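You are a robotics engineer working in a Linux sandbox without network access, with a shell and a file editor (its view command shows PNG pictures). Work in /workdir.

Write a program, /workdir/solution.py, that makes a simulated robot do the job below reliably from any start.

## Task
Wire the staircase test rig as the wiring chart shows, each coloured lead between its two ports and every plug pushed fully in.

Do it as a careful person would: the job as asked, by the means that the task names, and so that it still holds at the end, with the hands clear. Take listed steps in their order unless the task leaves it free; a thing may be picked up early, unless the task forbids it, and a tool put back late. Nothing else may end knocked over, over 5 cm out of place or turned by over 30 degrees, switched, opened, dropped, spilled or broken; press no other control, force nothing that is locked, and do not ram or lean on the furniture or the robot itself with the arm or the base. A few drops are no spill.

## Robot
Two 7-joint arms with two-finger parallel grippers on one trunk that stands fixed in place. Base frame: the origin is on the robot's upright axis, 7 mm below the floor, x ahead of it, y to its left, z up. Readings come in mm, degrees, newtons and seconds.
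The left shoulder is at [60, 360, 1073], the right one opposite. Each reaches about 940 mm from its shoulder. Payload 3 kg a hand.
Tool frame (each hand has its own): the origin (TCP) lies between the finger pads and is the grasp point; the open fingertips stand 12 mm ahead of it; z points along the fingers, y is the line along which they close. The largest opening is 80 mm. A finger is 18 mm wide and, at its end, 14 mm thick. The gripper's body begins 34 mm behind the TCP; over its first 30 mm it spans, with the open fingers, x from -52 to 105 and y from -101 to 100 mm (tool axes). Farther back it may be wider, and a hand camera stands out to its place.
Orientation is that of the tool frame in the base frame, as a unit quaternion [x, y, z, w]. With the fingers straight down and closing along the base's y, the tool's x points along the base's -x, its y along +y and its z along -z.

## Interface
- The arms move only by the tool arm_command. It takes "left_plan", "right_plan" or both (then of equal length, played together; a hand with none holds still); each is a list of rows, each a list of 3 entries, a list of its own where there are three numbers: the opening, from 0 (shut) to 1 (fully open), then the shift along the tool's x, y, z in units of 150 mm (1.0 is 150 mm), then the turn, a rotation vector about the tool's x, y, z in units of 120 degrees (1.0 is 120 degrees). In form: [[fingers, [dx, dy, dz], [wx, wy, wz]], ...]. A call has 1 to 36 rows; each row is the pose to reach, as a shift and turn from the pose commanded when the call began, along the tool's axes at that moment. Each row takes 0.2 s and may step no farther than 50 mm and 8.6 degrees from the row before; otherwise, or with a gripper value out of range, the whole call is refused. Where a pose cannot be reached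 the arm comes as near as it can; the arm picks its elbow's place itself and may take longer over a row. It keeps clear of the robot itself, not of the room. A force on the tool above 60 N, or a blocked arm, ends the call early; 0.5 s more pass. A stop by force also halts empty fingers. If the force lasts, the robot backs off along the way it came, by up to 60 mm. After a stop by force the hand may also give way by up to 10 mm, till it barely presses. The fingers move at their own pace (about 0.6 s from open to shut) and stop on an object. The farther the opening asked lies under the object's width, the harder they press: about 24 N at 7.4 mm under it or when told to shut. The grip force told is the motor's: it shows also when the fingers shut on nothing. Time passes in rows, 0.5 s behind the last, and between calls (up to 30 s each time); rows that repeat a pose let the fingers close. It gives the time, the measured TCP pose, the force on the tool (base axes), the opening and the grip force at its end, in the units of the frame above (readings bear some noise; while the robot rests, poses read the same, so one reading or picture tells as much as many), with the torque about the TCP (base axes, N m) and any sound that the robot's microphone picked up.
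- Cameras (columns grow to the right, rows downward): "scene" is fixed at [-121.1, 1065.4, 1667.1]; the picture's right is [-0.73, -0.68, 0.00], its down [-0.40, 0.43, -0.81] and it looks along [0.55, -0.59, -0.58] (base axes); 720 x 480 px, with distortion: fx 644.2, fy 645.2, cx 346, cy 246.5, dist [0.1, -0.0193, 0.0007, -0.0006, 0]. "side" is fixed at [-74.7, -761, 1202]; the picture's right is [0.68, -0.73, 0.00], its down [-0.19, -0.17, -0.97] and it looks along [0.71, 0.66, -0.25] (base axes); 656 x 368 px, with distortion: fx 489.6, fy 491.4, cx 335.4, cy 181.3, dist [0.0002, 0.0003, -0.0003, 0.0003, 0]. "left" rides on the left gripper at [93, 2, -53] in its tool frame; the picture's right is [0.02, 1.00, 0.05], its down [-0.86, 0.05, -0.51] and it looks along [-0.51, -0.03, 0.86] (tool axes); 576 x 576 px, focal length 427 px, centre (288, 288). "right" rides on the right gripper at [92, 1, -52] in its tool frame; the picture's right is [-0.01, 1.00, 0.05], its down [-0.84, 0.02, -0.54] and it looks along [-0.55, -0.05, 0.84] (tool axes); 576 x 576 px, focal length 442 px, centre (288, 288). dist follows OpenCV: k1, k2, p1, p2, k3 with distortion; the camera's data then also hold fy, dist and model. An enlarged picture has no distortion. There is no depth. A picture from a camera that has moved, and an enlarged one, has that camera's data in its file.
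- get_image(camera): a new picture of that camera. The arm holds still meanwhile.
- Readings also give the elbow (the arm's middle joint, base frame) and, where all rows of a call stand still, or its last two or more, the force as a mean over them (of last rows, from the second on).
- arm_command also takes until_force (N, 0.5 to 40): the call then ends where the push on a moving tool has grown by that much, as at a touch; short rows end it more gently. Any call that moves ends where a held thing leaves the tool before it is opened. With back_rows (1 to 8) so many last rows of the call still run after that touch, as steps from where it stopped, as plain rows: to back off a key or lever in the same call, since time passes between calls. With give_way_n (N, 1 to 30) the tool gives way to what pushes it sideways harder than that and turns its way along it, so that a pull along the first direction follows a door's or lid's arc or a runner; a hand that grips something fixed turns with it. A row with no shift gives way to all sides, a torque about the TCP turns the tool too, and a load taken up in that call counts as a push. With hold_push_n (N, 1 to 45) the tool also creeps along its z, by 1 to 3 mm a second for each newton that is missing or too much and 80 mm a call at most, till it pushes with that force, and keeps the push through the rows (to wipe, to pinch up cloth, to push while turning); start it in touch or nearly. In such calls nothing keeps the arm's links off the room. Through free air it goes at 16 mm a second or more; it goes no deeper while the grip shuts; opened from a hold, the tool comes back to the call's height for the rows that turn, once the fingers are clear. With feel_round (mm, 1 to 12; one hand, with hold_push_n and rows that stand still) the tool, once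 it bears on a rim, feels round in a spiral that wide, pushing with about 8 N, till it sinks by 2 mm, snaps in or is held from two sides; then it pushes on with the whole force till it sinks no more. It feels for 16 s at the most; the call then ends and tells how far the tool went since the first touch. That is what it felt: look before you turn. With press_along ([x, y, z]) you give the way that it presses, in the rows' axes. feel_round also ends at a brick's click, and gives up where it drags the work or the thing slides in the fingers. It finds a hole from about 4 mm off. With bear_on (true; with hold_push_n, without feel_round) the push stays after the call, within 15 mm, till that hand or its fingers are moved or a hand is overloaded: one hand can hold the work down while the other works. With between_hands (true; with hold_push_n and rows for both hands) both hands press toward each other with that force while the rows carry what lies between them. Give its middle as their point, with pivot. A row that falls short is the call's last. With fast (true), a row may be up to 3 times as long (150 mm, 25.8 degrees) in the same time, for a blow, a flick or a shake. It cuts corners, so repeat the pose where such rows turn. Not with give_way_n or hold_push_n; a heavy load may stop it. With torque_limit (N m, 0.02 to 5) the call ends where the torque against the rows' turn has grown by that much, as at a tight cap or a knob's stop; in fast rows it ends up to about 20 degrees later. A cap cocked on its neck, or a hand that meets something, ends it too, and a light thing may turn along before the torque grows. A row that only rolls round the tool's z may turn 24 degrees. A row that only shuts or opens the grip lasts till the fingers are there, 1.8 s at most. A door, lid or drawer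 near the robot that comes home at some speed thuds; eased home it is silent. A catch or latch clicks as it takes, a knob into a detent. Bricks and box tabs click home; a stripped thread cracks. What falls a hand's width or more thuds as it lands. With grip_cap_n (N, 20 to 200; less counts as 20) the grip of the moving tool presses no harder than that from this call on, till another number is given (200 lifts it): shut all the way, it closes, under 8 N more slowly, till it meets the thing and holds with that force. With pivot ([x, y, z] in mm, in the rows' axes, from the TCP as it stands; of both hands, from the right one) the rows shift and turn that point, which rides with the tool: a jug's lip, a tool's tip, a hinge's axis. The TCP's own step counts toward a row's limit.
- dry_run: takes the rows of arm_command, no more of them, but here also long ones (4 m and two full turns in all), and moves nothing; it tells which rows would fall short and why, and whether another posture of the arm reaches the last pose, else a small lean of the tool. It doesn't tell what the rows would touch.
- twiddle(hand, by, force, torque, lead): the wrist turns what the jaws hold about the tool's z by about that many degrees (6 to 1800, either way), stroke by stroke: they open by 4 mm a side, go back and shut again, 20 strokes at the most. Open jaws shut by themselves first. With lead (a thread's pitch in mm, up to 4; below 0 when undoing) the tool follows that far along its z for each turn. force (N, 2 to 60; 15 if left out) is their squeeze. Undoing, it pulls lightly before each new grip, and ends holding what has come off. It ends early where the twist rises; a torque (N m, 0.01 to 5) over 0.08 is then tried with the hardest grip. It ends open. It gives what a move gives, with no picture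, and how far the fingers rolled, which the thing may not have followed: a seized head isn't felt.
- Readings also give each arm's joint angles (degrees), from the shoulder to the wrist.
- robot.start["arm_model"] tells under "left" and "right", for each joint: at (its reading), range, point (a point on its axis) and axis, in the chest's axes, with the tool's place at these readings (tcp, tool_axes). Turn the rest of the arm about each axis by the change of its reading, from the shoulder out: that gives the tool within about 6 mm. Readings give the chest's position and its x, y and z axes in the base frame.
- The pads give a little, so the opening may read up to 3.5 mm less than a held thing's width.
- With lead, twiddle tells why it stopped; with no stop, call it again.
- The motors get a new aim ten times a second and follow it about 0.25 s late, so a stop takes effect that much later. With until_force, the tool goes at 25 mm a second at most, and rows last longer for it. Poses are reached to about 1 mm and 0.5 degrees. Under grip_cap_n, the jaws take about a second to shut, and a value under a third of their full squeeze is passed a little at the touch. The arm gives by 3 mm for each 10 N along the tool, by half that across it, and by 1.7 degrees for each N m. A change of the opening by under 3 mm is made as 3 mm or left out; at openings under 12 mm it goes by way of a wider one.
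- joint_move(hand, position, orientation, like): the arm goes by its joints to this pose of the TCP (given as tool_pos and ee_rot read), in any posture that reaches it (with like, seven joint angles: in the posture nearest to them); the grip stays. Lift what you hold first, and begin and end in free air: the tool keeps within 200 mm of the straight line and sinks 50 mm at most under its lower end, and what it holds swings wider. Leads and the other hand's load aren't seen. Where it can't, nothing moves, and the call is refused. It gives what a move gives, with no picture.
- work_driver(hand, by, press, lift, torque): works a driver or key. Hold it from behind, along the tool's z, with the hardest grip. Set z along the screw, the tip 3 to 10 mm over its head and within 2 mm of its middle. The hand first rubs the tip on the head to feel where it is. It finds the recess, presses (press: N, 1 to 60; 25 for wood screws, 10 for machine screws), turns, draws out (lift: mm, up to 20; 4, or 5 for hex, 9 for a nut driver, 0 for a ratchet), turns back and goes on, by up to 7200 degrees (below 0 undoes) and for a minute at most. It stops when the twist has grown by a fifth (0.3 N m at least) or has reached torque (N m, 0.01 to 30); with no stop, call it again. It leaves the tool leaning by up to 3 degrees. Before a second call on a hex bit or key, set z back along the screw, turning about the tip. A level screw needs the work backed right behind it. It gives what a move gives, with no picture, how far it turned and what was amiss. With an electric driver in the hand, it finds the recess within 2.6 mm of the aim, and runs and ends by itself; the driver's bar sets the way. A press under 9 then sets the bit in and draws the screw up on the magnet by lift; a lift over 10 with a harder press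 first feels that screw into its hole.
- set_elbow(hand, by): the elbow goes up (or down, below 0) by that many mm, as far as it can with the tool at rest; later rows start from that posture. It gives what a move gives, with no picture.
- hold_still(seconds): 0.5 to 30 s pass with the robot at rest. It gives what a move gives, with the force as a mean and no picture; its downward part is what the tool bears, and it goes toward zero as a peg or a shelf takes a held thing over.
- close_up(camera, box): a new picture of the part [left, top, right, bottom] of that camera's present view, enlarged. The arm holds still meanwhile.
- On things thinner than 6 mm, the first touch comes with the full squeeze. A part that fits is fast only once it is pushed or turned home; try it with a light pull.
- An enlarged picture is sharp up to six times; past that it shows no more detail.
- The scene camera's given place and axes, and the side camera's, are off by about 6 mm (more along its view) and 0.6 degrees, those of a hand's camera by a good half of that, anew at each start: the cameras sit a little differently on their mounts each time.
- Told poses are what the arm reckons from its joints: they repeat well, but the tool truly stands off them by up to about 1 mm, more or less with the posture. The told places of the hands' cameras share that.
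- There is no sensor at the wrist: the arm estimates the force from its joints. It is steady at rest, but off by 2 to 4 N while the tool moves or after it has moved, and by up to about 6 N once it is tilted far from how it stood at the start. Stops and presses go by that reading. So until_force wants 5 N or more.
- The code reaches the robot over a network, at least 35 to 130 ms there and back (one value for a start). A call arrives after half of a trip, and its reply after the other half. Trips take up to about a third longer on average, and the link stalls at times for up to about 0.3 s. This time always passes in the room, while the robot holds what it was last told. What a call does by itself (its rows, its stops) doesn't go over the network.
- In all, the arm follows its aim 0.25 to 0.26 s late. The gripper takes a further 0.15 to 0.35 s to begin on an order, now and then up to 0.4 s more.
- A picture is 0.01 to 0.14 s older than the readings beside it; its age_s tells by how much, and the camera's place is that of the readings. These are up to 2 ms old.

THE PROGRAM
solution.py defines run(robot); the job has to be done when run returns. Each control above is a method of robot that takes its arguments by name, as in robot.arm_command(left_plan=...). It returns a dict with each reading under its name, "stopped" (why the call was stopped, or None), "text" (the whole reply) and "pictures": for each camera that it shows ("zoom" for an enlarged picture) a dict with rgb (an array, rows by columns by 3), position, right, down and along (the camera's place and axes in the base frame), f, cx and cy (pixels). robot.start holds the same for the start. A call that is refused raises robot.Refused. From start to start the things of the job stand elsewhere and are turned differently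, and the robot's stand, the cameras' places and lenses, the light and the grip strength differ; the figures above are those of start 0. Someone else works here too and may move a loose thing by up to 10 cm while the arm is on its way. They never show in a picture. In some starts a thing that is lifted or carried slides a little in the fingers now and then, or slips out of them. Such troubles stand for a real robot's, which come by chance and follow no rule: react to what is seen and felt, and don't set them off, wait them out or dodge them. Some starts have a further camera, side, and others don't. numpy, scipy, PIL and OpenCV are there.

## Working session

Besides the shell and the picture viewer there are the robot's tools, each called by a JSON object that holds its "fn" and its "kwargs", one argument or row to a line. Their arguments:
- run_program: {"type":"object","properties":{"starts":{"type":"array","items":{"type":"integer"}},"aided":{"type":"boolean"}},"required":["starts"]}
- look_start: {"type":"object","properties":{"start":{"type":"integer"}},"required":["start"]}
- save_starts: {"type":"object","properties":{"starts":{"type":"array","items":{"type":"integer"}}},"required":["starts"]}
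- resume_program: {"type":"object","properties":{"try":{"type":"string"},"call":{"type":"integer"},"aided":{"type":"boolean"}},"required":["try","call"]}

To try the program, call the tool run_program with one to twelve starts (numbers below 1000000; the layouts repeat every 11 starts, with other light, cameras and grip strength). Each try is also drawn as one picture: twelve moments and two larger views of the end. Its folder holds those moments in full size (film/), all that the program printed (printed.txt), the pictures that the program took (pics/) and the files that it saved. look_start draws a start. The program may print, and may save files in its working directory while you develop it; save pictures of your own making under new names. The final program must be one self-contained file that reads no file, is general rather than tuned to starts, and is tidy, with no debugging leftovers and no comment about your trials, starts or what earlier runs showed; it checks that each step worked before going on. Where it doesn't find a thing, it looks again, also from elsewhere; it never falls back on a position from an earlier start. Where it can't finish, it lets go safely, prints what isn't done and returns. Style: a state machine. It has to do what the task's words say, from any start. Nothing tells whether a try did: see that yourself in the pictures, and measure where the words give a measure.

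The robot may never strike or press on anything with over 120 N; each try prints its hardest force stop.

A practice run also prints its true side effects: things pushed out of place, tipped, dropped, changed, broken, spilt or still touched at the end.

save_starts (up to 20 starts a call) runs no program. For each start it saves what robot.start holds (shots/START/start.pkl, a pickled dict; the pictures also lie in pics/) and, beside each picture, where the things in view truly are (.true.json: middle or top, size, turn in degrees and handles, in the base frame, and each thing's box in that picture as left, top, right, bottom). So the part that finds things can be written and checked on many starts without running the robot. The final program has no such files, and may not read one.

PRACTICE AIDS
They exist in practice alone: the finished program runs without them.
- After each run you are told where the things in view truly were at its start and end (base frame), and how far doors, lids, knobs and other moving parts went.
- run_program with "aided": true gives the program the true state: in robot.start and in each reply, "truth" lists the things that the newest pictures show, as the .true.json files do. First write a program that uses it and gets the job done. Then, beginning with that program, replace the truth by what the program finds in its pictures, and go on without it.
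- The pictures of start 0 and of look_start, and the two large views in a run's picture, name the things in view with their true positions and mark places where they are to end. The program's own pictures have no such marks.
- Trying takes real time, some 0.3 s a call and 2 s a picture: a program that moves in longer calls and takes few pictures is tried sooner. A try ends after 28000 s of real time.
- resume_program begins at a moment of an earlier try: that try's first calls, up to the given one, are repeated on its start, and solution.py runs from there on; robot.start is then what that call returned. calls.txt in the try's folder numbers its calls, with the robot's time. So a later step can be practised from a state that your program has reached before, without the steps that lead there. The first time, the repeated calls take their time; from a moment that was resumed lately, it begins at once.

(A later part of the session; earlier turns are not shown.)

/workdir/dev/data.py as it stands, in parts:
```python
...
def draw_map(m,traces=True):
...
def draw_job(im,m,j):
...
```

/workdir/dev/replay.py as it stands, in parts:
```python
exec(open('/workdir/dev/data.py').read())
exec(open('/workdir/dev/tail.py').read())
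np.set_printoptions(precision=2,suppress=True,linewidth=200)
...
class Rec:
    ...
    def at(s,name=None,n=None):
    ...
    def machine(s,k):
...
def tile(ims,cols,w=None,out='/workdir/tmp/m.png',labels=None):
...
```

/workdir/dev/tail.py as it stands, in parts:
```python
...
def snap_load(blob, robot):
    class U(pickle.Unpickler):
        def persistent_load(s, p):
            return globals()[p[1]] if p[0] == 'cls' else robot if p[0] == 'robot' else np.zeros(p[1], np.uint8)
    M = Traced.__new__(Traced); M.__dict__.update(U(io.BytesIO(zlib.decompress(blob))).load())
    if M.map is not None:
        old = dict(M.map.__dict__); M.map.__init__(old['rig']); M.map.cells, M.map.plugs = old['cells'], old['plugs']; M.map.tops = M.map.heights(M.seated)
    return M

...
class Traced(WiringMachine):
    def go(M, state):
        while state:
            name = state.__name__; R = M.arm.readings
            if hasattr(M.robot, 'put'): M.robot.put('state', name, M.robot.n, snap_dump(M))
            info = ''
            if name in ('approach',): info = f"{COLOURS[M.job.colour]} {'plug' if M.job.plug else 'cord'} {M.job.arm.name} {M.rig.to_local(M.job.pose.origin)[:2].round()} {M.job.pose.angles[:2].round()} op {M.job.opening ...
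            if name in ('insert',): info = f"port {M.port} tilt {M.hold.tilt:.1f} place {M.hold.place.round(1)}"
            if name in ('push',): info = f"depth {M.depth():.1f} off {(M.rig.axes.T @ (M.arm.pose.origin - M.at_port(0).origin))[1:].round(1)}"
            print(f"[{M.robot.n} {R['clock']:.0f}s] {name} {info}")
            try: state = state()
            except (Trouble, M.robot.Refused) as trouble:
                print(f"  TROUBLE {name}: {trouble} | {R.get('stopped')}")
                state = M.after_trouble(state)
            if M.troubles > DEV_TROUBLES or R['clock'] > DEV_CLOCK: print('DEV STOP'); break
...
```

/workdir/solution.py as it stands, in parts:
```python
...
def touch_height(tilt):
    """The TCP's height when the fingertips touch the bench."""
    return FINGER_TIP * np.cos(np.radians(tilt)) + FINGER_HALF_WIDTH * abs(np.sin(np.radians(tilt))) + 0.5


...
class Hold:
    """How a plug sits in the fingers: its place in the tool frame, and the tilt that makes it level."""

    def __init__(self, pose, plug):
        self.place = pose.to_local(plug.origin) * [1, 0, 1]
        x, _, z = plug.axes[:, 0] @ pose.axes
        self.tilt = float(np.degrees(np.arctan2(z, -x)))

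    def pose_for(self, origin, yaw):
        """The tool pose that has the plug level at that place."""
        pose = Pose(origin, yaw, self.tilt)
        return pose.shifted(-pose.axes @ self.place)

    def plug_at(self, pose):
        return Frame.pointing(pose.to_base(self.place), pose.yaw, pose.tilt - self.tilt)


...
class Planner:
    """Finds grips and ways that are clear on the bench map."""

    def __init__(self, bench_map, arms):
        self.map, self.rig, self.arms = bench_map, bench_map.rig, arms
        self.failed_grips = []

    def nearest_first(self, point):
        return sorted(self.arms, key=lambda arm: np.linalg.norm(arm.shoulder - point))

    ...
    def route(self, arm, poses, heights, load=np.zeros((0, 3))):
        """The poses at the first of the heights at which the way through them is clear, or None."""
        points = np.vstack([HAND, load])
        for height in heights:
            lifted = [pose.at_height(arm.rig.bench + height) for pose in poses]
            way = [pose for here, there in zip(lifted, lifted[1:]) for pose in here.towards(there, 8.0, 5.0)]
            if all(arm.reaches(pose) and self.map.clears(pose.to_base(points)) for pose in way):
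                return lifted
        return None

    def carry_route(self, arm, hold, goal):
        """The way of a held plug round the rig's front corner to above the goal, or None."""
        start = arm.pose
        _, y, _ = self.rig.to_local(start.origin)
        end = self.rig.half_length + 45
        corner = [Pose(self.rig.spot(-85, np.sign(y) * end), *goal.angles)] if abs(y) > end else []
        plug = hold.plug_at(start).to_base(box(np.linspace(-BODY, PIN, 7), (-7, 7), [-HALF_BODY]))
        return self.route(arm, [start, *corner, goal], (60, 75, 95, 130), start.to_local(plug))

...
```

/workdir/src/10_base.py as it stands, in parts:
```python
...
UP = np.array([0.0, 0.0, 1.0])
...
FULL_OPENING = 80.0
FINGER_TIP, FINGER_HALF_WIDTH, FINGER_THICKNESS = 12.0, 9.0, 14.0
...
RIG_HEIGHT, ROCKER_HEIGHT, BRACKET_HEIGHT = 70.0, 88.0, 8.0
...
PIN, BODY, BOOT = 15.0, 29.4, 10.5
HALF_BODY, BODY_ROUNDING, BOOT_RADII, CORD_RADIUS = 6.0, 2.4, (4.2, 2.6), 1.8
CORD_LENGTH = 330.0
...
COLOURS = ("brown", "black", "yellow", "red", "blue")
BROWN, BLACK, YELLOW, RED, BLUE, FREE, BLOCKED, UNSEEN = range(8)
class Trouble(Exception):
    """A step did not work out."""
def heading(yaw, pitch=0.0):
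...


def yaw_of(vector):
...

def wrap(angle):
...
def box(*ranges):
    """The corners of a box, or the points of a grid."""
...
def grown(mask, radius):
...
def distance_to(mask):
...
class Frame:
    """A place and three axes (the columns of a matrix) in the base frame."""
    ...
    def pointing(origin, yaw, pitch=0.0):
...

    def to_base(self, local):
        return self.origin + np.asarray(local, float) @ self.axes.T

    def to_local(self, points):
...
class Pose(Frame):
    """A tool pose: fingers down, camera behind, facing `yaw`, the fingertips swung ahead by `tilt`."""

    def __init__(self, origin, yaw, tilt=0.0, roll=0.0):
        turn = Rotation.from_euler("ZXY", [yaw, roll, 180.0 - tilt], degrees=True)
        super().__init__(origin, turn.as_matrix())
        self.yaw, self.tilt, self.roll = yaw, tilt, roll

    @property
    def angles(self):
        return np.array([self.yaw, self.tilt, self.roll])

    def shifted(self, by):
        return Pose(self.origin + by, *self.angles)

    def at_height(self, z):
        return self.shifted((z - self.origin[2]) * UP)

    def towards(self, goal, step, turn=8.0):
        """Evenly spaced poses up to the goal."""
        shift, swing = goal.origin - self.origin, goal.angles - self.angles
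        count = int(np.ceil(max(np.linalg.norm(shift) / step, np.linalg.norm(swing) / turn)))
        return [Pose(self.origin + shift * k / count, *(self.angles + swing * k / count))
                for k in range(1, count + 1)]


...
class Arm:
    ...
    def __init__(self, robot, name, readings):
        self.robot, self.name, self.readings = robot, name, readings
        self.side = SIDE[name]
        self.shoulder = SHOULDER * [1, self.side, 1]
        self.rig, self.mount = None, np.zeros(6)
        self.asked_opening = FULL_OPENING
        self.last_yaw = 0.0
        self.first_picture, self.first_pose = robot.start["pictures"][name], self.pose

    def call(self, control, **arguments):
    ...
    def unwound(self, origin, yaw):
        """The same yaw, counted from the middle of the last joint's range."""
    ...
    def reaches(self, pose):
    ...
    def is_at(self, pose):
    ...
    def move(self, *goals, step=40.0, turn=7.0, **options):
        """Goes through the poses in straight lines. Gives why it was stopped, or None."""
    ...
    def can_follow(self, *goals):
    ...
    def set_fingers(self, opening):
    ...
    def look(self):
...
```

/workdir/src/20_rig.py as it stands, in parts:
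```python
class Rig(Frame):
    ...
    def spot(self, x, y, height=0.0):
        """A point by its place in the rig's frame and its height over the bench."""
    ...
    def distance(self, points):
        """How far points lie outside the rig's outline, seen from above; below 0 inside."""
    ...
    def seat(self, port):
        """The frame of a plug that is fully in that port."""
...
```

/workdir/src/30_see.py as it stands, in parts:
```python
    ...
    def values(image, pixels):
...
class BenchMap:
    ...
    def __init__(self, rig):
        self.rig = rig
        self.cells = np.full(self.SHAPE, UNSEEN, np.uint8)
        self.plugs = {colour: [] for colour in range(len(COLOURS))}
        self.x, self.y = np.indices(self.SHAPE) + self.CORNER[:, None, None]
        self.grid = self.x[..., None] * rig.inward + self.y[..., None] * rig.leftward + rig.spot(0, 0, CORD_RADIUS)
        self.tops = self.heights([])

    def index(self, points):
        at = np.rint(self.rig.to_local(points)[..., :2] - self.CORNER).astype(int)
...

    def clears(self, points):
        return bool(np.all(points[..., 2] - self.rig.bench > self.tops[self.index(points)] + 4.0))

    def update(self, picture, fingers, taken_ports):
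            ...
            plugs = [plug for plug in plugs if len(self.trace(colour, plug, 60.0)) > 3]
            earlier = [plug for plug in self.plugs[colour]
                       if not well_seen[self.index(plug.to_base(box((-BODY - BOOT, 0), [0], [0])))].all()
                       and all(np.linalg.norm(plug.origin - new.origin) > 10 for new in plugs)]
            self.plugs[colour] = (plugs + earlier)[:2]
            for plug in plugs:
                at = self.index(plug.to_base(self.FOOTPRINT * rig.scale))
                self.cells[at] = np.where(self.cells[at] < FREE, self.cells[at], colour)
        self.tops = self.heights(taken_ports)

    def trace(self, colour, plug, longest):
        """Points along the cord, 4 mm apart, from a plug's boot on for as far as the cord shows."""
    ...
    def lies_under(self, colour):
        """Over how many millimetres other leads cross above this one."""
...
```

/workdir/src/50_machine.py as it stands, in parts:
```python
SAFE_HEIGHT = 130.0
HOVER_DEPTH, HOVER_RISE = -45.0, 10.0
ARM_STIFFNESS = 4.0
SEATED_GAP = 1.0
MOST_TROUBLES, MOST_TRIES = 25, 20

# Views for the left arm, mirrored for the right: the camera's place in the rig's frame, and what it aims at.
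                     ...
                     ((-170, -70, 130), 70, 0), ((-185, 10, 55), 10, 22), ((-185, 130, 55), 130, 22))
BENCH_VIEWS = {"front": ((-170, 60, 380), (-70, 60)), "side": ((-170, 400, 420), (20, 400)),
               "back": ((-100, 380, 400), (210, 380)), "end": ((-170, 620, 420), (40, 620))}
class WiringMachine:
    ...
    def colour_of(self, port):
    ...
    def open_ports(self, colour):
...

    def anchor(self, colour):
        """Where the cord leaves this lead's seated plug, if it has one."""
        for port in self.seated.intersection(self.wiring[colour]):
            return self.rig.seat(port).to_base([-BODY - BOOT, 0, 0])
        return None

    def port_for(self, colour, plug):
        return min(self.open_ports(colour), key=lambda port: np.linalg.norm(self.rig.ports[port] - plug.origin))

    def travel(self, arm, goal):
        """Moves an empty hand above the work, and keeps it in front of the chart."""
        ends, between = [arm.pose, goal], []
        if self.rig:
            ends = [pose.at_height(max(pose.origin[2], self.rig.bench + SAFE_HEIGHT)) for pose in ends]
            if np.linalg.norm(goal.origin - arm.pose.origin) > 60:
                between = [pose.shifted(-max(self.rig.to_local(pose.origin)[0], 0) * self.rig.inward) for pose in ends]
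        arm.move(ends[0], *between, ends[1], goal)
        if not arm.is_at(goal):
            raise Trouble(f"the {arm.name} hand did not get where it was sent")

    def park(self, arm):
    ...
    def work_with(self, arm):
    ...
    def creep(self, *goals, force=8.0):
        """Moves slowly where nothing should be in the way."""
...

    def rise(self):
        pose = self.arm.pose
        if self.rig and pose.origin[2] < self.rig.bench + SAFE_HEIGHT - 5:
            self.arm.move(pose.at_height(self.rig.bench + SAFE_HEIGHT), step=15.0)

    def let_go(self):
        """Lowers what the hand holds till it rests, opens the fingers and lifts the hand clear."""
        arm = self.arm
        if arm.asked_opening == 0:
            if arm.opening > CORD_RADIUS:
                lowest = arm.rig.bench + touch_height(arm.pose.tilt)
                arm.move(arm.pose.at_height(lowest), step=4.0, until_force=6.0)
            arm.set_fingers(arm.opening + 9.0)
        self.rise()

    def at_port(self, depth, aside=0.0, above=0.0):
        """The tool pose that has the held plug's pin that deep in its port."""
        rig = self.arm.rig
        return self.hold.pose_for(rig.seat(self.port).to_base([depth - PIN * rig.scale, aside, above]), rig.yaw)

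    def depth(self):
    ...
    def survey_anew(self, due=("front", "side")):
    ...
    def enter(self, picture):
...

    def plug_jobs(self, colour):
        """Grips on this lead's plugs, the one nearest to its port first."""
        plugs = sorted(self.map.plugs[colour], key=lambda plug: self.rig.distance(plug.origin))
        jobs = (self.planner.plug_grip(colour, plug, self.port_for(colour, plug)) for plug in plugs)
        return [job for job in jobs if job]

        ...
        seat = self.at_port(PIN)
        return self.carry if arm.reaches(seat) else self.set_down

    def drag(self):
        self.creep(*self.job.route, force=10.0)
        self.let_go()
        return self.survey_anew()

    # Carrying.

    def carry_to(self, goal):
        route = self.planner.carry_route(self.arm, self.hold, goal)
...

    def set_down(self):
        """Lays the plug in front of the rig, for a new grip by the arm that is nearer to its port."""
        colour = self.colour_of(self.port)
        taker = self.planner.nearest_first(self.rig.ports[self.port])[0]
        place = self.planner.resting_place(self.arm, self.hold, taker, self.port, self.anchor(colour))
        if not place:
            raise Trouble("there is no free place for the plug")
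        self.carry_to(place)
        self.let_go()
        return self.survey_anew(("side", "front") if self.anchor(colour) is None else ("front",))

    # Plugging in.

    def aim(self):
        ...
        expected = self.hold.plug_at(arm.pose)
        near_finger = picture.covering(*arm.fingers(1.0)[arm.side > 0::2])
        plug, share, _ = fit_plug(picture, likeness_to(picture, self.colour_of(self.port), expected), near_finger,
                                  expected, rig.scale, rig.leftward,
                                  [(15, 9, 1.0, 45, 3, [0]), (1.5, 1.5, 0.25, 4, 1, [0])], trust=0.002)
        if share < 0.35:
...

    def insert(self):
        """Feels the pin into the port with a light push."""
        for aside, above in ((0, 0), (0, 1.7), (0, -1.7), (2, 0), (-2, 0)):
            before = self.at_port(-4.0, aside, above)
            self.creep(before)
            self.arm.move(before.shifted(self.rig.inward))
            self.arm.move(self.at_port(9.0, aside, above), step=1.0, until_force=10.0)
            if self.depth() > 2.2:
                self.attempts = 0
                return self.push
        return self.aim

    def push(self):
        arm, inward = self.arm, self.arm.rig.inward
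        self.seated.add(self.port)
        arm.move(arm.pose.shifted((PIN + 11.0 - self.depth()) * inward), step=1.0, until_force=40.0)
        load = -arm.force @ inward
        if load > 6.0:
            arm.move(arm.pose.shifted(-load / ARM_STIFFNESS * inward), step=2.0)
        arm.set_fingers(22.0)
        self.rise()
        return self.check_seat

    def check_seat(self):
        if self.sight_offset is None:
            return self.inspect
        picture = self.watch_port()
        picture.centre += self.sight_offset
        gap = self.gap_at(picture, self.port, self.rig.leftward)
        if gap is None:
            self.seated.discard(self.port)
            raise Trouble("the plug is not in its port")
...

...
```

View /workdir/tmp/m.png

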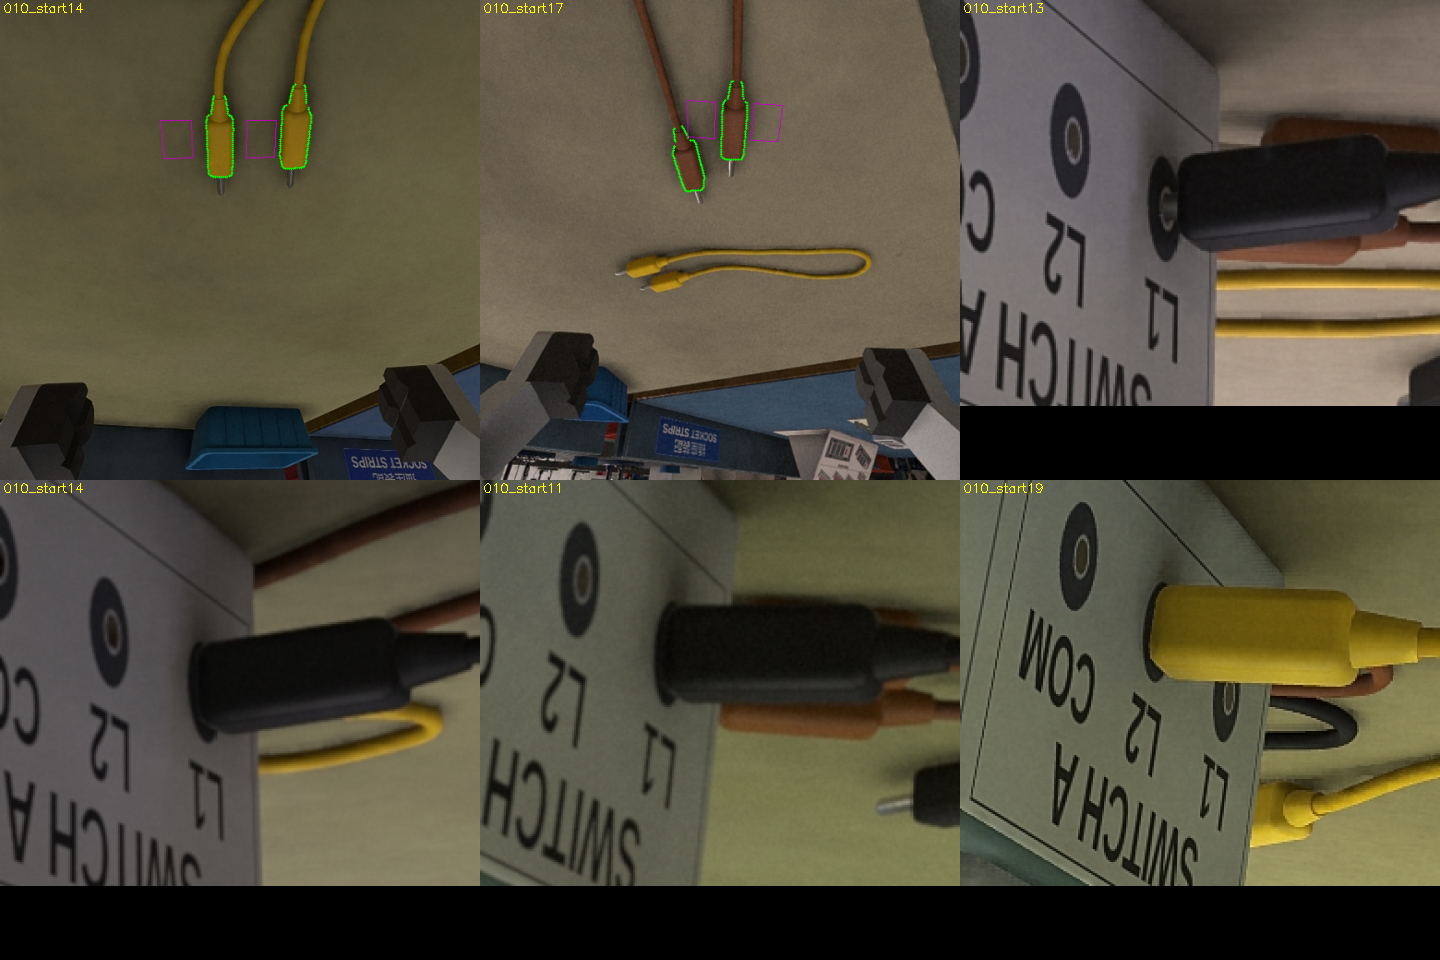

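```bash
cd /workdir && cp -r src tmp/src_010 && cat > src/40_plan.py <<'E'
# Points on the hand's underside, front and back, on its camera and on its fingers (tool frame).
HAND = np.vstack([
    box(np.linspace(-22, 22, 6), np.linspace(-102, 102, 26), [-34]),
    box((-42, -32, 32, 42), np.linspace(-102, 102, 26), [-37]),
    box((-52, 52), np.linspace(-102, 102, 26), (-42, -60, -80, -110)),
    box((65, 80, 100), (-22, 0, 22), [-42]),
    box([118], (-22, 0, 22), (-66, -100)),
    box((-11, 11), (-39, 39), [-20]),
    box((-9, 9), (-26, -12, 12, 26), [FINGER_TIP])])

# Ways to grip, the best first: the hand's turn against the plug or the cord, and its tilt.
WAYS_TO_PLUG_IN = list(itertools.product((0, 15, -15, 30, -30), (18, 13)))
WAYS_TO_MOVE = list(itertools.product((0, 180, 25, -25, 155, -155), (0, 25, -25, -40)))
GRIP_BACK = 17.0

# A cord keeps a bend in its middle; this is how far each boot lies from that bend.
LEG = 150.0


def touch_height(tilt):
    """The TCP's height when the fingertips touch the bench."""
    return FINGER_TIP * np.cos(np.radians(tilt)) + FINGER_HALF_WIDTH * abs(np.sin(np.radians(tilt))) + 0.5


def middle_of(plug):
    return plug.to_base([-BODY / 2, 0, 0])


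def boot_of(plug):
    return plug.to_base([-BODY - BOOT, 0, 0])


def plug_with_boot_at(place, yaw):
    return Frame.pointing(place + (BODY + BOOT) * heading(yaw), yaw)


def apart(a, b):
    """The distance seen from above."""
    return float(np.hypot(a[0] - b[0], a[1] - b[1]))


def towed(plug, point, target):
    """Where a plug comes to lie when its cord is drawn from that point to the target."""
    boot = boot_of(plug)
    pull, line = max(apart(boot, target) - apart(boot, point), 0.0), yaw_of(boot - target)
    return plug_with_boot_at(boot - pull * heading(line), line + wrap(plug.bearing - line) * np.exp(-pull / 40))


class Job:
    """A grip on a lead that lies on the bench. With a route, it only serves to move the lead along that."""

    def __init__(self, colour, arm, pose, width, plug):
        self.colour, self.arm, self.pose, self.width, self.plug = colour, arm, pose, width, plug
        self.opening = self.route = None


class Hold:
    """How a plug sits in the fingers: its place in the tool frame, and the tilt that makes it level."""

    def __init__(self, pose, plug):
        self.place = pose.to_local(plug.origin) * [1, 0, 1]
        x, _, z = plug.axes[:, 0] @ pose.axes
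        self.tilt = float(np.degrees(np.arctan2(z, -x)))

    @staticmethod
    def after_grip(pose, plug):
        """The closing fingers turn a lying plug into line with them."""
        return Hold(pose, Frame.pointing(plug.to_base([-GRIP_BACK, 0, 0]) + GRIP_BACK * heading(pose.yaw), pose.yaw))

    def pose_for(self, origin, yaw):
        """The tool pose that has the plug level at that place."""
        pose = Pose(origin, yaw, self.tilt)
        return pose.shifted(-pose.axes @ self.place)

    def plug_at(self, pose):
        return Frame.pointing(pose.to_base(self.place), pose.yaw, pose.tilt - self.tilt)


class Planner:
    """Finds grips and ways that are clear on the bench map."""

    def __init__(self, bench_map, arms):
        self.map, self.rig, self.arms = bench_map, bench_map.rig, arms
        self.failed_grips = []

    def nearest_first(self, point):
        return sorted(self.arms, key=lambda arm: np.linalg.norm(arm.shoulder - point))

    def arms_for(self, port):
        """The arms that reach a port with a plug, the nearer one first."""
        pose = Pose(self.rig.seat(port).to_base([-GRIP_BACK, 0, 8]), self.rig.yaw, WAYS_TO_PLUG_IN[0][1])
        near, far = self.nearest_first(pose.origin)
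        return [near, far] if far.reaches(pose) else [near]

    # Grips.

    def fits(self, arm, pose):
        return arm.reaches(pose) and self.map.clears(pose.to_base(HAND))

    def hand_poses(self, point, along, ways, arms):
        """The poses with the fingertips on the bench at a point, in which a hand has room."""
        for (turn, tilt), arm in itertools.product(ways, arms):
            place = point - heading(along + turn) * FINGER_TIP * np.sin(np.radians(tilt))
            place[2] = arm.rig.bench + touch_height(tilt)
            pose = Pose(place, arm.unwound(place, along + turn), tilt)
            if self.fits(arm, pose):
                yield arm, pose

    def has_room(self, plug, arms):
        """Whether one of the hands has room to take a plug squarely, whatever lies beside it on the bench."""
        return any(self.hand_poses(plug.to_base([-GRIP_BACK, 0, 0]), plug.bearing, WAYS_TO_PLUG_IN[:1], arms))

    def finger_room(self, pose, opening):
        across = opening / 2 + np.linspace(0, FINGER_THICKNESS, 8)
        tips = box(np.linspace(-FINGER_HALF_WIDTH, FINGER_HALF_WIDTH, 10), np.r_[across, -across], (FINGER_TIP, 2))
        return self.map.room[self.map.index(pose.to_base(tips))].min()

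    def has_failed(self, pose):
        return any(apart(failed.origin, pose.origin) < 6 and np.abs(failed.angles - pose.angles).max() < 4.5
                   for failed in self.failed_grips)

    def grips(self, colour, point, along, ways, arms, plug=None):
        """The grips on a plug, or else on a cord, whose fingers come down on bare bench."""
        for arm, pose in self.hand_poses(point, along, ways, arms):
            job = Job(colour, arm, pose, 2 * (HALF_BODY if plug else CORD_RADIUS), plug)
            skew = np.radians(pose.yaw - along)
            span = (job.width + 2 * FINGER_HALF_WIDTH * abs(np.sin(skew))) / abs(np.cos(skew))
            room, job.opening = max((self.finger_room(pose, span + play), span + play) for play in (5, 7, 9, 11, 14))
            if room >= 2.0 and not self.has_failed(pose):
                yield job

    def plug_grips(self, colour, plug, ways, arms):
        return self.grips(colour, plug.to_base([-GRIP_BACK, 0, 0]), plug.bearing, ways, arms, plug)

    def cord_grips(self, colour, cord, k):
        return self.grips(colour, cord[k], yaw_of(cord[k - 2] - cord[k + 2]), WAYS_TO_MOVE, self.nearest_first(cord[k]))

    def take(self, colour, plug, port):
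        """A grip with which the plug can be put into the port, or None."""
        arms = self.arms_for(port)
        for job in self.plug_grips(colour, plug, WAYS_TO_PLUG_IN, arms):
            seated = Hold.after_grip(job.pose, plug).pose_for(self.rig.ports[port], self.rig.yaw)
            if job.arm is arms[0] or job.arm.reaches(seated):
                return job
        return None

    # Ways.

    def route(self, arm, poses, heights, load=np.zeros((0, 3))):
        """The poses at the first of the heights at which the way through them is clear, or None."""
        points = np.vstack([HAND, load])
        for height in heights:
            lifted = [pose.at_height(arm.rig.bench + height) for pose in poses]
            way = (pose for here, there in zip(lifted, lifted[1:]) for pose in here.towards(there, 8.0, 5.0))
            if all(arm.reaches(pose) and self.map.clears(pose.to_base(points)) for pose in way):
                return lifted
        return None

    def carry_route(self, arm, hold, goal):
        """The way of a held plug round the rig's front corner to above the goal, or None."""
        start = arm.pose
        _, y, _ = self.rig.to_local(start.origin)
        end = self.rig.half_length + 45
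        corner = [Pose(self.rig.spot(-85, np.sign(y) * end), *goal.angles)] if abs(y) > end else []
        plug = hold.plug_at(start).to_base(box(np.linspace(-BODY, PIN, 7), (-7, 7), [-HALF_BODY]))
        routes = (self.route(arm, [start, *between, goal], (60, 75, 95, 130), start.to_local(plug))
                  for between in (corner, []))
        return next(filter(None, routes), None)

    def best_move(self, options):
        """Of (worth, grip, the pose in which to let go), the best one that has a clear way; or None."""
        for _, job, goal in sorted(options, key=lambda option: -option[0])[:300]:
            heights = touch_height(goal.tilt) + np.array([15, 35])
            job.route = self.fits(job.arm, goal) and self.route(job.arm, [job.pose, goal], heights)
            if job.route:
                return job
        return None

    # Moving a lead to where it can be taken.

    def ease(self, plug, arms, room):
        """From 0 to 1: how surely one of the hands could take a plug that came to lie about there."""
        free = np.clip((room[self.map.index(middle_of(plug))] - 18) / 30, 0, 1)
        if not (free and self.has_room(plug, arms)):
            return 0.0
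        variants = [Frame.pointing(plug.to_base([ahead, aside, 0]), plug.bearing + turn)
                    for ahead, aside, turn in ((25, 0, 0), (5, 20, 20), (5, -20, -20))]
        return free * (1 + sum(self.has_room(variant, arms) for variant in variants)) / 4

    def places_for(self, colour, plug, port, anchor):
        """Where a plug could be laid so as to be taken for its port, as (worth, the plug there).

        A plug that is let go swings into line with its cord, so each place comes with the turn that the cord favours.
        """
        mate = anchor or next((other for other in self.map.plugs[colour] if other is not plug), plug)
        bend = (boot_of(plug) + boot_of(mate) - LEG * (plug.axes[:, 0] + mate.axes[:, 0])) / 2
        mate_line = mate.to_base(box(range(-100, 16, 10), [0], [0]))
        room, arms, places = self.map.room_for(colour), self.arms_for(port), []
        for x, y in box(range(-160, 101, 20), range(-560, 561, 20)):
            boot = self.rig.spot(x, y, HALF_BODY)
            span = apart(boot, boot_of(mate))
            if span < 55 or apart(boot, plug.origin) > 400 or anchor and span > 1.75 * LEG:
                continue
            splay = np.degrees(np.arccos(min(span / LEG / 2, 1)))
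            yaw = min(yaw_of(boot - boot_of(mate)) + np.array([splay, -splay]),
                      key=lambda yaw: apart(boot - LEG * heading(yaw), bend))
            laid, new_bend = plug_with_boot_at(boot, yaw), boot - LEG * heading(yaw)
            if self.rig.distance(new_bend) < 20 or np.linalg.norm(mate_line - middle_of(laid), axis=1).min() < 50:
                continue
            ease = self.ease(laid, arms, room)
            if ease:
                places.append((3 * ease - 0.003 * (apart(boot, boot_of(plug)) + apart(new_bend, bend)), laid))
        return sorted(places, key=lambda place: -place[0])[:60]

    def shift(self, colour, plug, port, anchor):
        """A job that lays one plug elsewhere, holding it or the stiff piece of cord behind it; or None."""
        cord = self.map.trace(colour, plug, 80.0)
        holds = [(0, self.plug_grips(colour, plug, WAYS_TO_MOVE, self.nearest_first(plug.origin)))]
        holds += [(k, self.cord_grips(colour, cord, k)) for k in range(3, len(cord) - 2, 2)]
        jobs = [(k, job) for k, grips in holds for job in itertools.islice(grips, 4)][:16]
        options = []
        for (k, job), (worth, laid) in itertools.product(jobs, self.places_for(colour, plug, port, anchor) if jobs else []):
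            turn = wrap(laid.bearing - plug.bearing)
            goal = Pose(laid.to_base(plug.to_local(job.pose.origin)), job.pose.yaw + turn, job.pose.tilt)
            if apart(laid.origin, plug.origin) > 25 + 2 * k:
                options.append((worth - 0.05 * k - 0.003 * abs(turn) - 0.005 * abs(job.pose.tilt), job, goal))
        return self.best_move(options)

    def tow_grips(self, colour, anchor):
        """The best few grips to tow a lead by, as (flaw, grip). A loose lead is best held squarely in its bend."""
        length, grips = CORD_LENGTH * self.rig.scale, []
        ends = np.mean([boot_of(plug) for plug in self.map.plugs[colour]], axis=0)
        for plug in self.map.plugs[colour]:
            cord = self.map.trace(colour, plug, length - 80 if anchor else length / 2 + 24)
            for k in range(4, len(cord) - 2):
                for job in itertools.islice(self.cord_grips(colour, cord, k), 1):
                    slant = abs(heading(job.pose.yaw) @ heading(yaw_of(ends - cord[k])))
                    flaw = k / 40 if anchor else abs(4 * k - length / 2) / 60 + 1.5 * slant
                    grips.append((flaw + abs(job.opening - 17.6) / 30 + abs(job.pose.tilt) / 200, job))
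        return sorted(grips, key=lambda grip: grip[0])[:9:3]

    def tow(self, colour, port, anchor):
        """A job that draws a lead by its cord till its loose plugs are easy to take, or None."""
        plugs, rig = self.map.plugs[colour], self.rig
        ends = np.mean([boot_of(plug) for plug in plugs], axis=0)
        room, between_leads = self.map.room_for(colour), self.map.room_for(colour, leads_only=True)
        options = []
        for (flaw, job), (x, y) in itertools.product(self.tow_grips(colour, anchor),
                                                     box(range(-225, 50, 30), range(-630, 631, 30))):
            point = job.pose.origin
            target = rig.spot(x, y, point[2] - rig.bench)
            pull = apart(ends, target) - apart(ends, point)
            swing = wrap(yaw_of(ends - target) - yaw_of(ends - point))
            if pull < 30 or abs(swing) > 80 or apart(point, target) > 340:
                continue
            if anchor and apart(target, boot_of(anchor)) > 0.85 * CORD_LENGTH - 1.2 * apart(ends, point):
                continue
            moved = [towed(plug, point, target) for plug in plugs]
            trails = np.array([np.linspace(boot_of(plug), target, 40) for plug in plugs])
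            if np.any(rig.distance(trails) < np.minimum(rig.distance(trails[:, :1]), 30) - 5):
                continue
            first = max(self.ease(plug, self.arms_for(port), room) for plug in moved)
            if not first:
                continue
            lie = np.linspace(target, np.mean([plug.origin for plug in moved], axis=0), 20)
            spacing = abs((boot_of(plugs[0]) - boot_of(plugs[-1])) @ heading(yaw_of(ends - target) + 90))
            worth = (2 * first + min(self.ease(plug, self.arms, room) for plug in moved)
                     + min(between_leads[self.map.index(lie)].min(), 45) / 30
                     + min(abs(rig.to_local(lie)[:, 1]).min(), 400) / 150
                     - max(36 - spacing, 0) * np.exp(-pull / 120) / 12 * (len(plugs) - 1))
            effort = flaw + apart(point, target) / 400 + abs(swing) / 100 + 2 * np.mean(between_leads[self.map.index(trails)] < 8)
            options.append((worth - effort, job, Pose(target, job.pose.yaw + swing, job.pose.tilt)))
        return self.best_move(options)


E
python3 - <<'E'
import re
def sub(f,a,b,n=1):
    s=open(f).read(); assert s.count(a)>=1,(f,a); open(f,'w').write(s.replace(a,b) if n==0 else s.replace(a,b,n))
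B='src/10_base.py'; S='src/30_see.py'; M='src/50_machine.py'
sub(B,'''    def to_base(self, local):''','''    @property
    def bearing(self):
        return yaw_of(self.axes[:, 0])

    def to_base(self, local):''')
sub(B,'''        self.last_yaw = 0.0
''','''        self.last_yaw = 0.0
        self.port_offset = np.zeros(2)
''')
sub(S,'''        self.tops = self.heights([])

''','''        self.tops, self.room = self.heights([]), self.room_for(None)

''')
sub(S,'''    def clears(self, points):''','''    def room_for(self, colour, leads_only=False):
        """How far each cell lies from all but that lead; specks don't count."""
        taken = self.cells < FREE if leads_only else self.cells != FREE
        if colour is not None:
            taken &= ~grown(self.cells == colour, 3)
        _, patches, sizes, _ = cv2.connectedComponentsWithStats(taken.astype(np.uint8))
        return distance_to(taken & (sizes[patches, cv2.CC_STAT_AREA] > 8))

    def clears(self, points):''')
sub(S,'''        self.tops = self.heights(taken_ports)
''','''        self.tops, self.room = self.heights(taken_ports), self.room_for(None)
''')
s=open(M).read()
def between(s,a,b,new):
    i=s.index(a); j=s.index(b,i); return s[:i]+new+s[j:]
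s=s.replace('''ARM_STIFFNESS = 4.0
SEATED_GAP = 1.0''','''ARM_STIFFNESS, PUSH_FORCE = 4.0, 53.0
SEATED_GAP = 1.3''')
s=s.replace('"front": ((-170, 60, 380), (-70, 60))','"front": ((-220, 90, 360), (-80, 90))')
s=between(s,'    def anchor(self','    def port_for','''    def anchor(self, colour):
        """This lead's seated plug, or None."""
        return next((self.rig.seat(port) for port in self.wiring[colour] if port in self.seated), None)

''')
s=s.replace('''        arm.move(ends[0], *between, ends[1], goal)
        if not arm.is_at(goal):
            raise Trouble(f"the {arm.name} hand did not get where it was sent")
''','''        arm.move(ends[0], *between, ends[1], goal)
        if np.linalg.norm(arm.pose.origin - goal.origin) > 60:
            raise Trouble(f"the {arm.name} hand did not get where it was sent")
''')
s=between(s,'    def rise(self','    def at_port','''    def rise(self):
        pose = self.arm.pose
        if self.rig and pose.origin[2] < self.rig.bench + SAFE_HEIGHT - 5:
            self.arm.move(pose.at_height(self.rig.bench + SAFE_HEIGHT), step=10.0)

    def let_go(self):
        """Lowers what the hand holds till it rests, opens the fingers and lifts the hand clear."""
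        arm = self.arm
        if arm.asked_opening == 0:
            if arm.opening > CORD_RADIUS:
                lowest = arm.rig.bench + touch_height(arm.pose.tilt)
                arm.move(arm.pose.at_height(lowest), step=4.0, until_force=6.0)
            arm.set_fingers(max(arm.opening + 9.0, 15.0))
        self.rise()

''')
s=between(s,'    def plug_jobs(self','    # Carrying.','''    def job_for(self, colour):
        """A plug is taken as it lies, if it and its mate lie well; else the lead is first moved."""
        planner, anchor = self.planner, self.anchor(colour)
        plugs = sorted(self.map.plugs[colour], key=lambda plug: self.rig.distance(plug.origin))
        self.port = self.port_for(colour, plugs[0])
        take = next(filter(None, (planner.take(colour, plug, self.port) for plug in plugs)), None)
        if take and (anchor or all(planner.has_room(plug, planner.arms) for plug in plugs)):
            return take
        shifts = filter(None, (planner.shift(colour, plug, self.port, anchor) for plug in plugs))
        if anchor:
            return next(shifts, None) or planner.tow(colour, self.port, anchor)
        if self.tries[colour] % 4 >= 2:
            return take or next(shifts, None) or planner.tow(colour, self.port, anchor)
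        return planner.tow(colour, self.port, anchor) or take or next(shifts, None)

    def turn_of(self, colour):
        """Begun leads come first. Then, side by side, those that lie on top, handy and far out."""
        plugs = self.map.plugs[colour]
        y = min((self.rig.to_local(plug.origin)[1] for plug in plugs), key=abs)
        begun = bool(self.anchor(colour) or self.tries[colour])
        handy = all(self.planner.has_room(plug, self.planner.arms) for plug in plugs)
        near = min(self.rig.to_local(plug.origin)[0] for plug in plugs)
        return self.tries[colour] // 8, not begun, y < 0, self.map.lies_under(colour) > 1, not handy, near

    def choose(self):
        lost = any(len(self.open_ports(colour)) == 1 and not plugs for colour, plugs in self.map.plugs.items())
        found = [colour for colour, plugs in self.map.plugs.items() if plugs and self.tries[colour] < MOST_TRIES]
        for colour in [] if lost and self.spare_views else sorted(found, key=self.turn_of):
            self.job = self.job_for(colour)
            if self.job:
                return self.approach
        if not self.spare_views:
            self.planner.failed_grips.clear()
            raise Trouble("no loose plug is in view and within reach")
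        self.due_views.append(self.spare_views.pop(0))
        return self.survey

    # Taking hold.

    def approach(self):
        """Goes above the grip, and plans it anew by what shows from there."""
        job = self.job
        self.work_with(job.arm)
        job.arm.asked_opening = FULL_OPENING
        self.planner.failed_grips.append(job.pose)
        self.travel(job.arm, job.pose.at_height(self.rig.bench + SAFE_HEIGHT))
        self.planner.failed_grips.pop()
        self.enter(job.arm.look())
        self.job = self.map.plugs[job.colour] and self.job_for(job.colour)
        self.tries[job.colour] += 1
        if self.job and self.job.arm is job.arm and apart(self.job.pose.origin, job.pose.origin) < 50:
            return self.grip
        return self.survey_anew(())

    def grip(self):
        arm, job = self.arm, self.job
        self.planner.failed_grips.append(job.pose)
        above = job.pose.at_height(self.rig.bench + ROCKER_HEIGHT)
        if not arm.can_follow(above, job.pose):
            raise Trouble("the grip is out of reach")
        arm.asked_opening = job.opening
        arm.move(above.at_height(arm.pose.origin[2]), above, step=10.0)
        self.creep(job.pose.shifted(6.0 * UP))
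        arm.move(job.pose.shifted(-3.0 * UP), step=1.5, until_force=6.0)
        if arm.pose.origin[2] > job.pose.origin[2] + (5.0 if job.plug else 3.0):
            raise Trouble("a finger came down on something")
        arm.move(arm.pose.shifted(0.5 * UP))
        if not -2.4 < arm.set_fingers(0.0) / self.rig.scale - job.width < 4.5:
            raise Trouble(f"the fingers closed to {arm.opening} mm")
        self.planner.failed_grips.pop()
        if job.route:
            return self.drag
        self.hold = Hold.after_grip(arm.pose, job.plug)
        self.map.plugs[job.colour].remove(job.plug)
        return self.carry

    def drag(self):
        self.creep(*self.job.route, force=10.0)
        self.let_go()
        return self.survey_anew()

''')
s=between(s,'    def set_down(self','    # Plugging in.','''    def set_down(self):
        """Lays down a plug that sits badly in the fingers, for a new grip."""
        arm, colour = self.arm, self.colour_of(self.port)
        for _, laid in self.planner.places_for(colour, self.hold.plug_at(arm.pose), self.port, self.anchor(colour)):
            pose = self.hold.pose_for(laid.origin, arm.unwound(laid.origin, laid.bearing))
            pose = Pose(pose.origin, pose.yaw, np.clip(pose.tilt, -10, 25))
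            if self.planner.fits(arm, pose):
                self.carry_to(pose)
                break
        self.let_go()
        return self.survey_anew()

''')
s=s.replace("[(15, 9, 1.0, 45, 3, [0]), (1.5, 1.5, 0.25, 4, 1, [0])], trust=0.002)","[(15, 9, 1.0, 45, 3, [roll]), (1.5, 1.5, 0.25, 4, 1, [roll])], trust=0.002)")
s=s.replace("        near_finger = picture","        roll = 45 * (arm.opening > 2.2 * HALF_BODY * rig.scale)\n        near_finger = picture")
s=between(s,'    def insert(self','    def check_seat','''    def insert(self):
        """Feels the pin into the port with a light push, beginning where this arm last found one."""
        arm = self.arm
        for offset in arm.port_offset + SEARCH_OFFSETS:
            before = self.at_port(-4.0, *offset)
            self.creep(before)
            arm.move(before.shifted(self.rig.inward))
            arm.move(self.at_port(9.0, *offset), step=1.0, until_force=10.0)
            if self.depth() > 2.2:
                self.attempts, arm.port_offset = 0, offset * [1, 0]
                return self.push
        return self.aim

    def push(self):
        """Pushes on in steps, each by as much as the arm gives under the force that is still missing."""
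        arm, inward = self.arm, self.arm.rig.inward
        self.seated.add(self.port)
        for _ in range(10):
            missing = PUSH_FORCE + arm.force @ inward
            if missing < 4.0 or self.depth() > PIN + 3.0:
                break
            if arm.move(arm.pose.shifted(missing / ARM_STIFFNESS * inward), step=1.5):
                break
        for _ in range(2):
            if arm.force @ inward < -6.0:
                arm.move(arm.pose.shifted(arm.force @ inward / ARM_STIFFNESS * inward), step=3.0)
        arm.set_fingers(22.0)
        self.rise()
        return self.check_seat

''')
s=s.replace('''MOST_TROUBLES, MOST_TRIES = 25, 20
''','''SEARCH_OFFSETS = np.array([(0, 0), (2, 0), (-2, 0), (0, 1.7), (0, -1.7), (3, 1.5), (-3, 1.5), (3, -1.5), (-3, -1.5)])
MOST_TROUBLES, MOST_TRIES = 25, 24
''')
open(M,'w').write(s)
sub('dev/tail.py',"M.map.tops = M.map.heights(M.seated)","M.map.tops = M.map.heights(M.seated); M.map.room = M.map.room_for(None)\n    for a in M.arms.values(): a.__dict__.setdefault('port_offset', np.zeros(2))")
sub('dev/tail.py',"if name in ('approach',)","if name in ('approach', 'grip')")
sub('dev/tail.py',"{M.rig.to_local(M.job.route[-1].origin)[:2].round()}\"","{M.rig.to_local(M.job.route[-1].origin)[:2].round()} {M.job.route[-1].yaw:.0f}\"")
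E
cat > tmp/first.py <<'E'
exec(open('/workdir/dev/replay.py').read())
ims=[];lab=[]
for run in sys.argv[1:]:
    R=Rec(run); k=R.at('choose')[0]; M=R.machine(k); im=draw_map(M.map); out=[]
    left=list(range(5))
    while left:
        c=min(left,key=M.turn_of); left.remove(c); t=time.time(); j=M.job_for(c)
        out.append(f"{COLOURS[c]} {time.time()-t:.1f}s "+(f"{'plug' if j.plug else 'cord'} {j.pose.angles[:2].round()} o{j.opening:.0f}" if j else 'NONE'))
        if j: draw_job(im,M.map,j)
        M.map.cells[grown(M.map.cells==c,1)&((M.map.cells==c)|(M.map.cells==BLACK)&(BLACK not in left))]=FREE; M.map.plugs[c]=[]; M.seated|=set(M.wiring[c]); M.map.tops=M.map.heights(M.seated); M.map.room=M.map.room_for(None)
    print(run,' | '.join(out))
    ims.append(im[:, 100:1560]); lab.append(run)
tile(ims,2,960,labels=lab)
E
python3 tmp/first.py 010_start11 009_start1 010_start13 010_start14 009_start4 010_start16 010_start17 010_start19
```

```text
010_start11 black 0.0s plug [-25.  18.] o26 | brown 0.4s cord [79.  0.] o18 | yellow 0.3s NONE | blue 0.0s plug [-3. 18.] o26 | red 0.4s cord [-75.   0.] o18
009_start1 black 0.0s plug [-7. 18.] o26 | brown 0.8s cord [-12.   0.] o26 | yellow 0.5s cord [-83.   0.] o18 | red 0.5s cord [-92. -25.] o18 | blue 0.6s cord [81.  0.] o18
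010_start13 black 0.0s plug [-27.  18.] o26 | brown 0.4s cord [-132.    0.] o18 | yellow 0.6s cord [64.  0.] o18 | red 0.7s cord [120.   0.] o13 | blue 0.5s cord [53. 25.] o18
010_start14 black 0.0s plug [-33.  18.] o26 | brown 0.4s cord [-58.  25.] o18 | yellow 0.7s cord [-69.   0.] o18 | red 0.5s cord [106.   0.] o18 | blue 0.7s cord [-76.   0.] o18
009_start4 black 0.0s plug [-1. 18.] o26 | yellow 0.0s plug [-7. 18.] o26 | brown 0.6s cord [-85.  25.] o18 | red 0.7s cord [91.  0.] o26 | blue 0.5s cord [-91.   0.] o18
010_start16 black 0.7s cord [-77.   0.] o18 | brown 0.5s cord [76.  0.] o18 | yellow 0.6s cord [85.  0.] o18 | blue 0.0s plug [19. 18.] o26 | red 0.3s NONE
010_start17 black 0.0s plug [-5. 18.] o26 | brown 0.3s cord [-48.   0.] o18 | yellow 0.6s cord [-91.   0.] o18 | red 0.3s cord [59.  0.] o18 | blue 0.7s cord [70.  0.] o18
010_start19 yellow 0.0s plug [ 7. 18.] o26 | brown 0.5s cord [ 84. -25.] o18 | black 0.6s cord [-78.   0.] o18 | blue 0.0s plug [-17.  18.] o26 | red 0.6s cord [-58.   0.] o18
```

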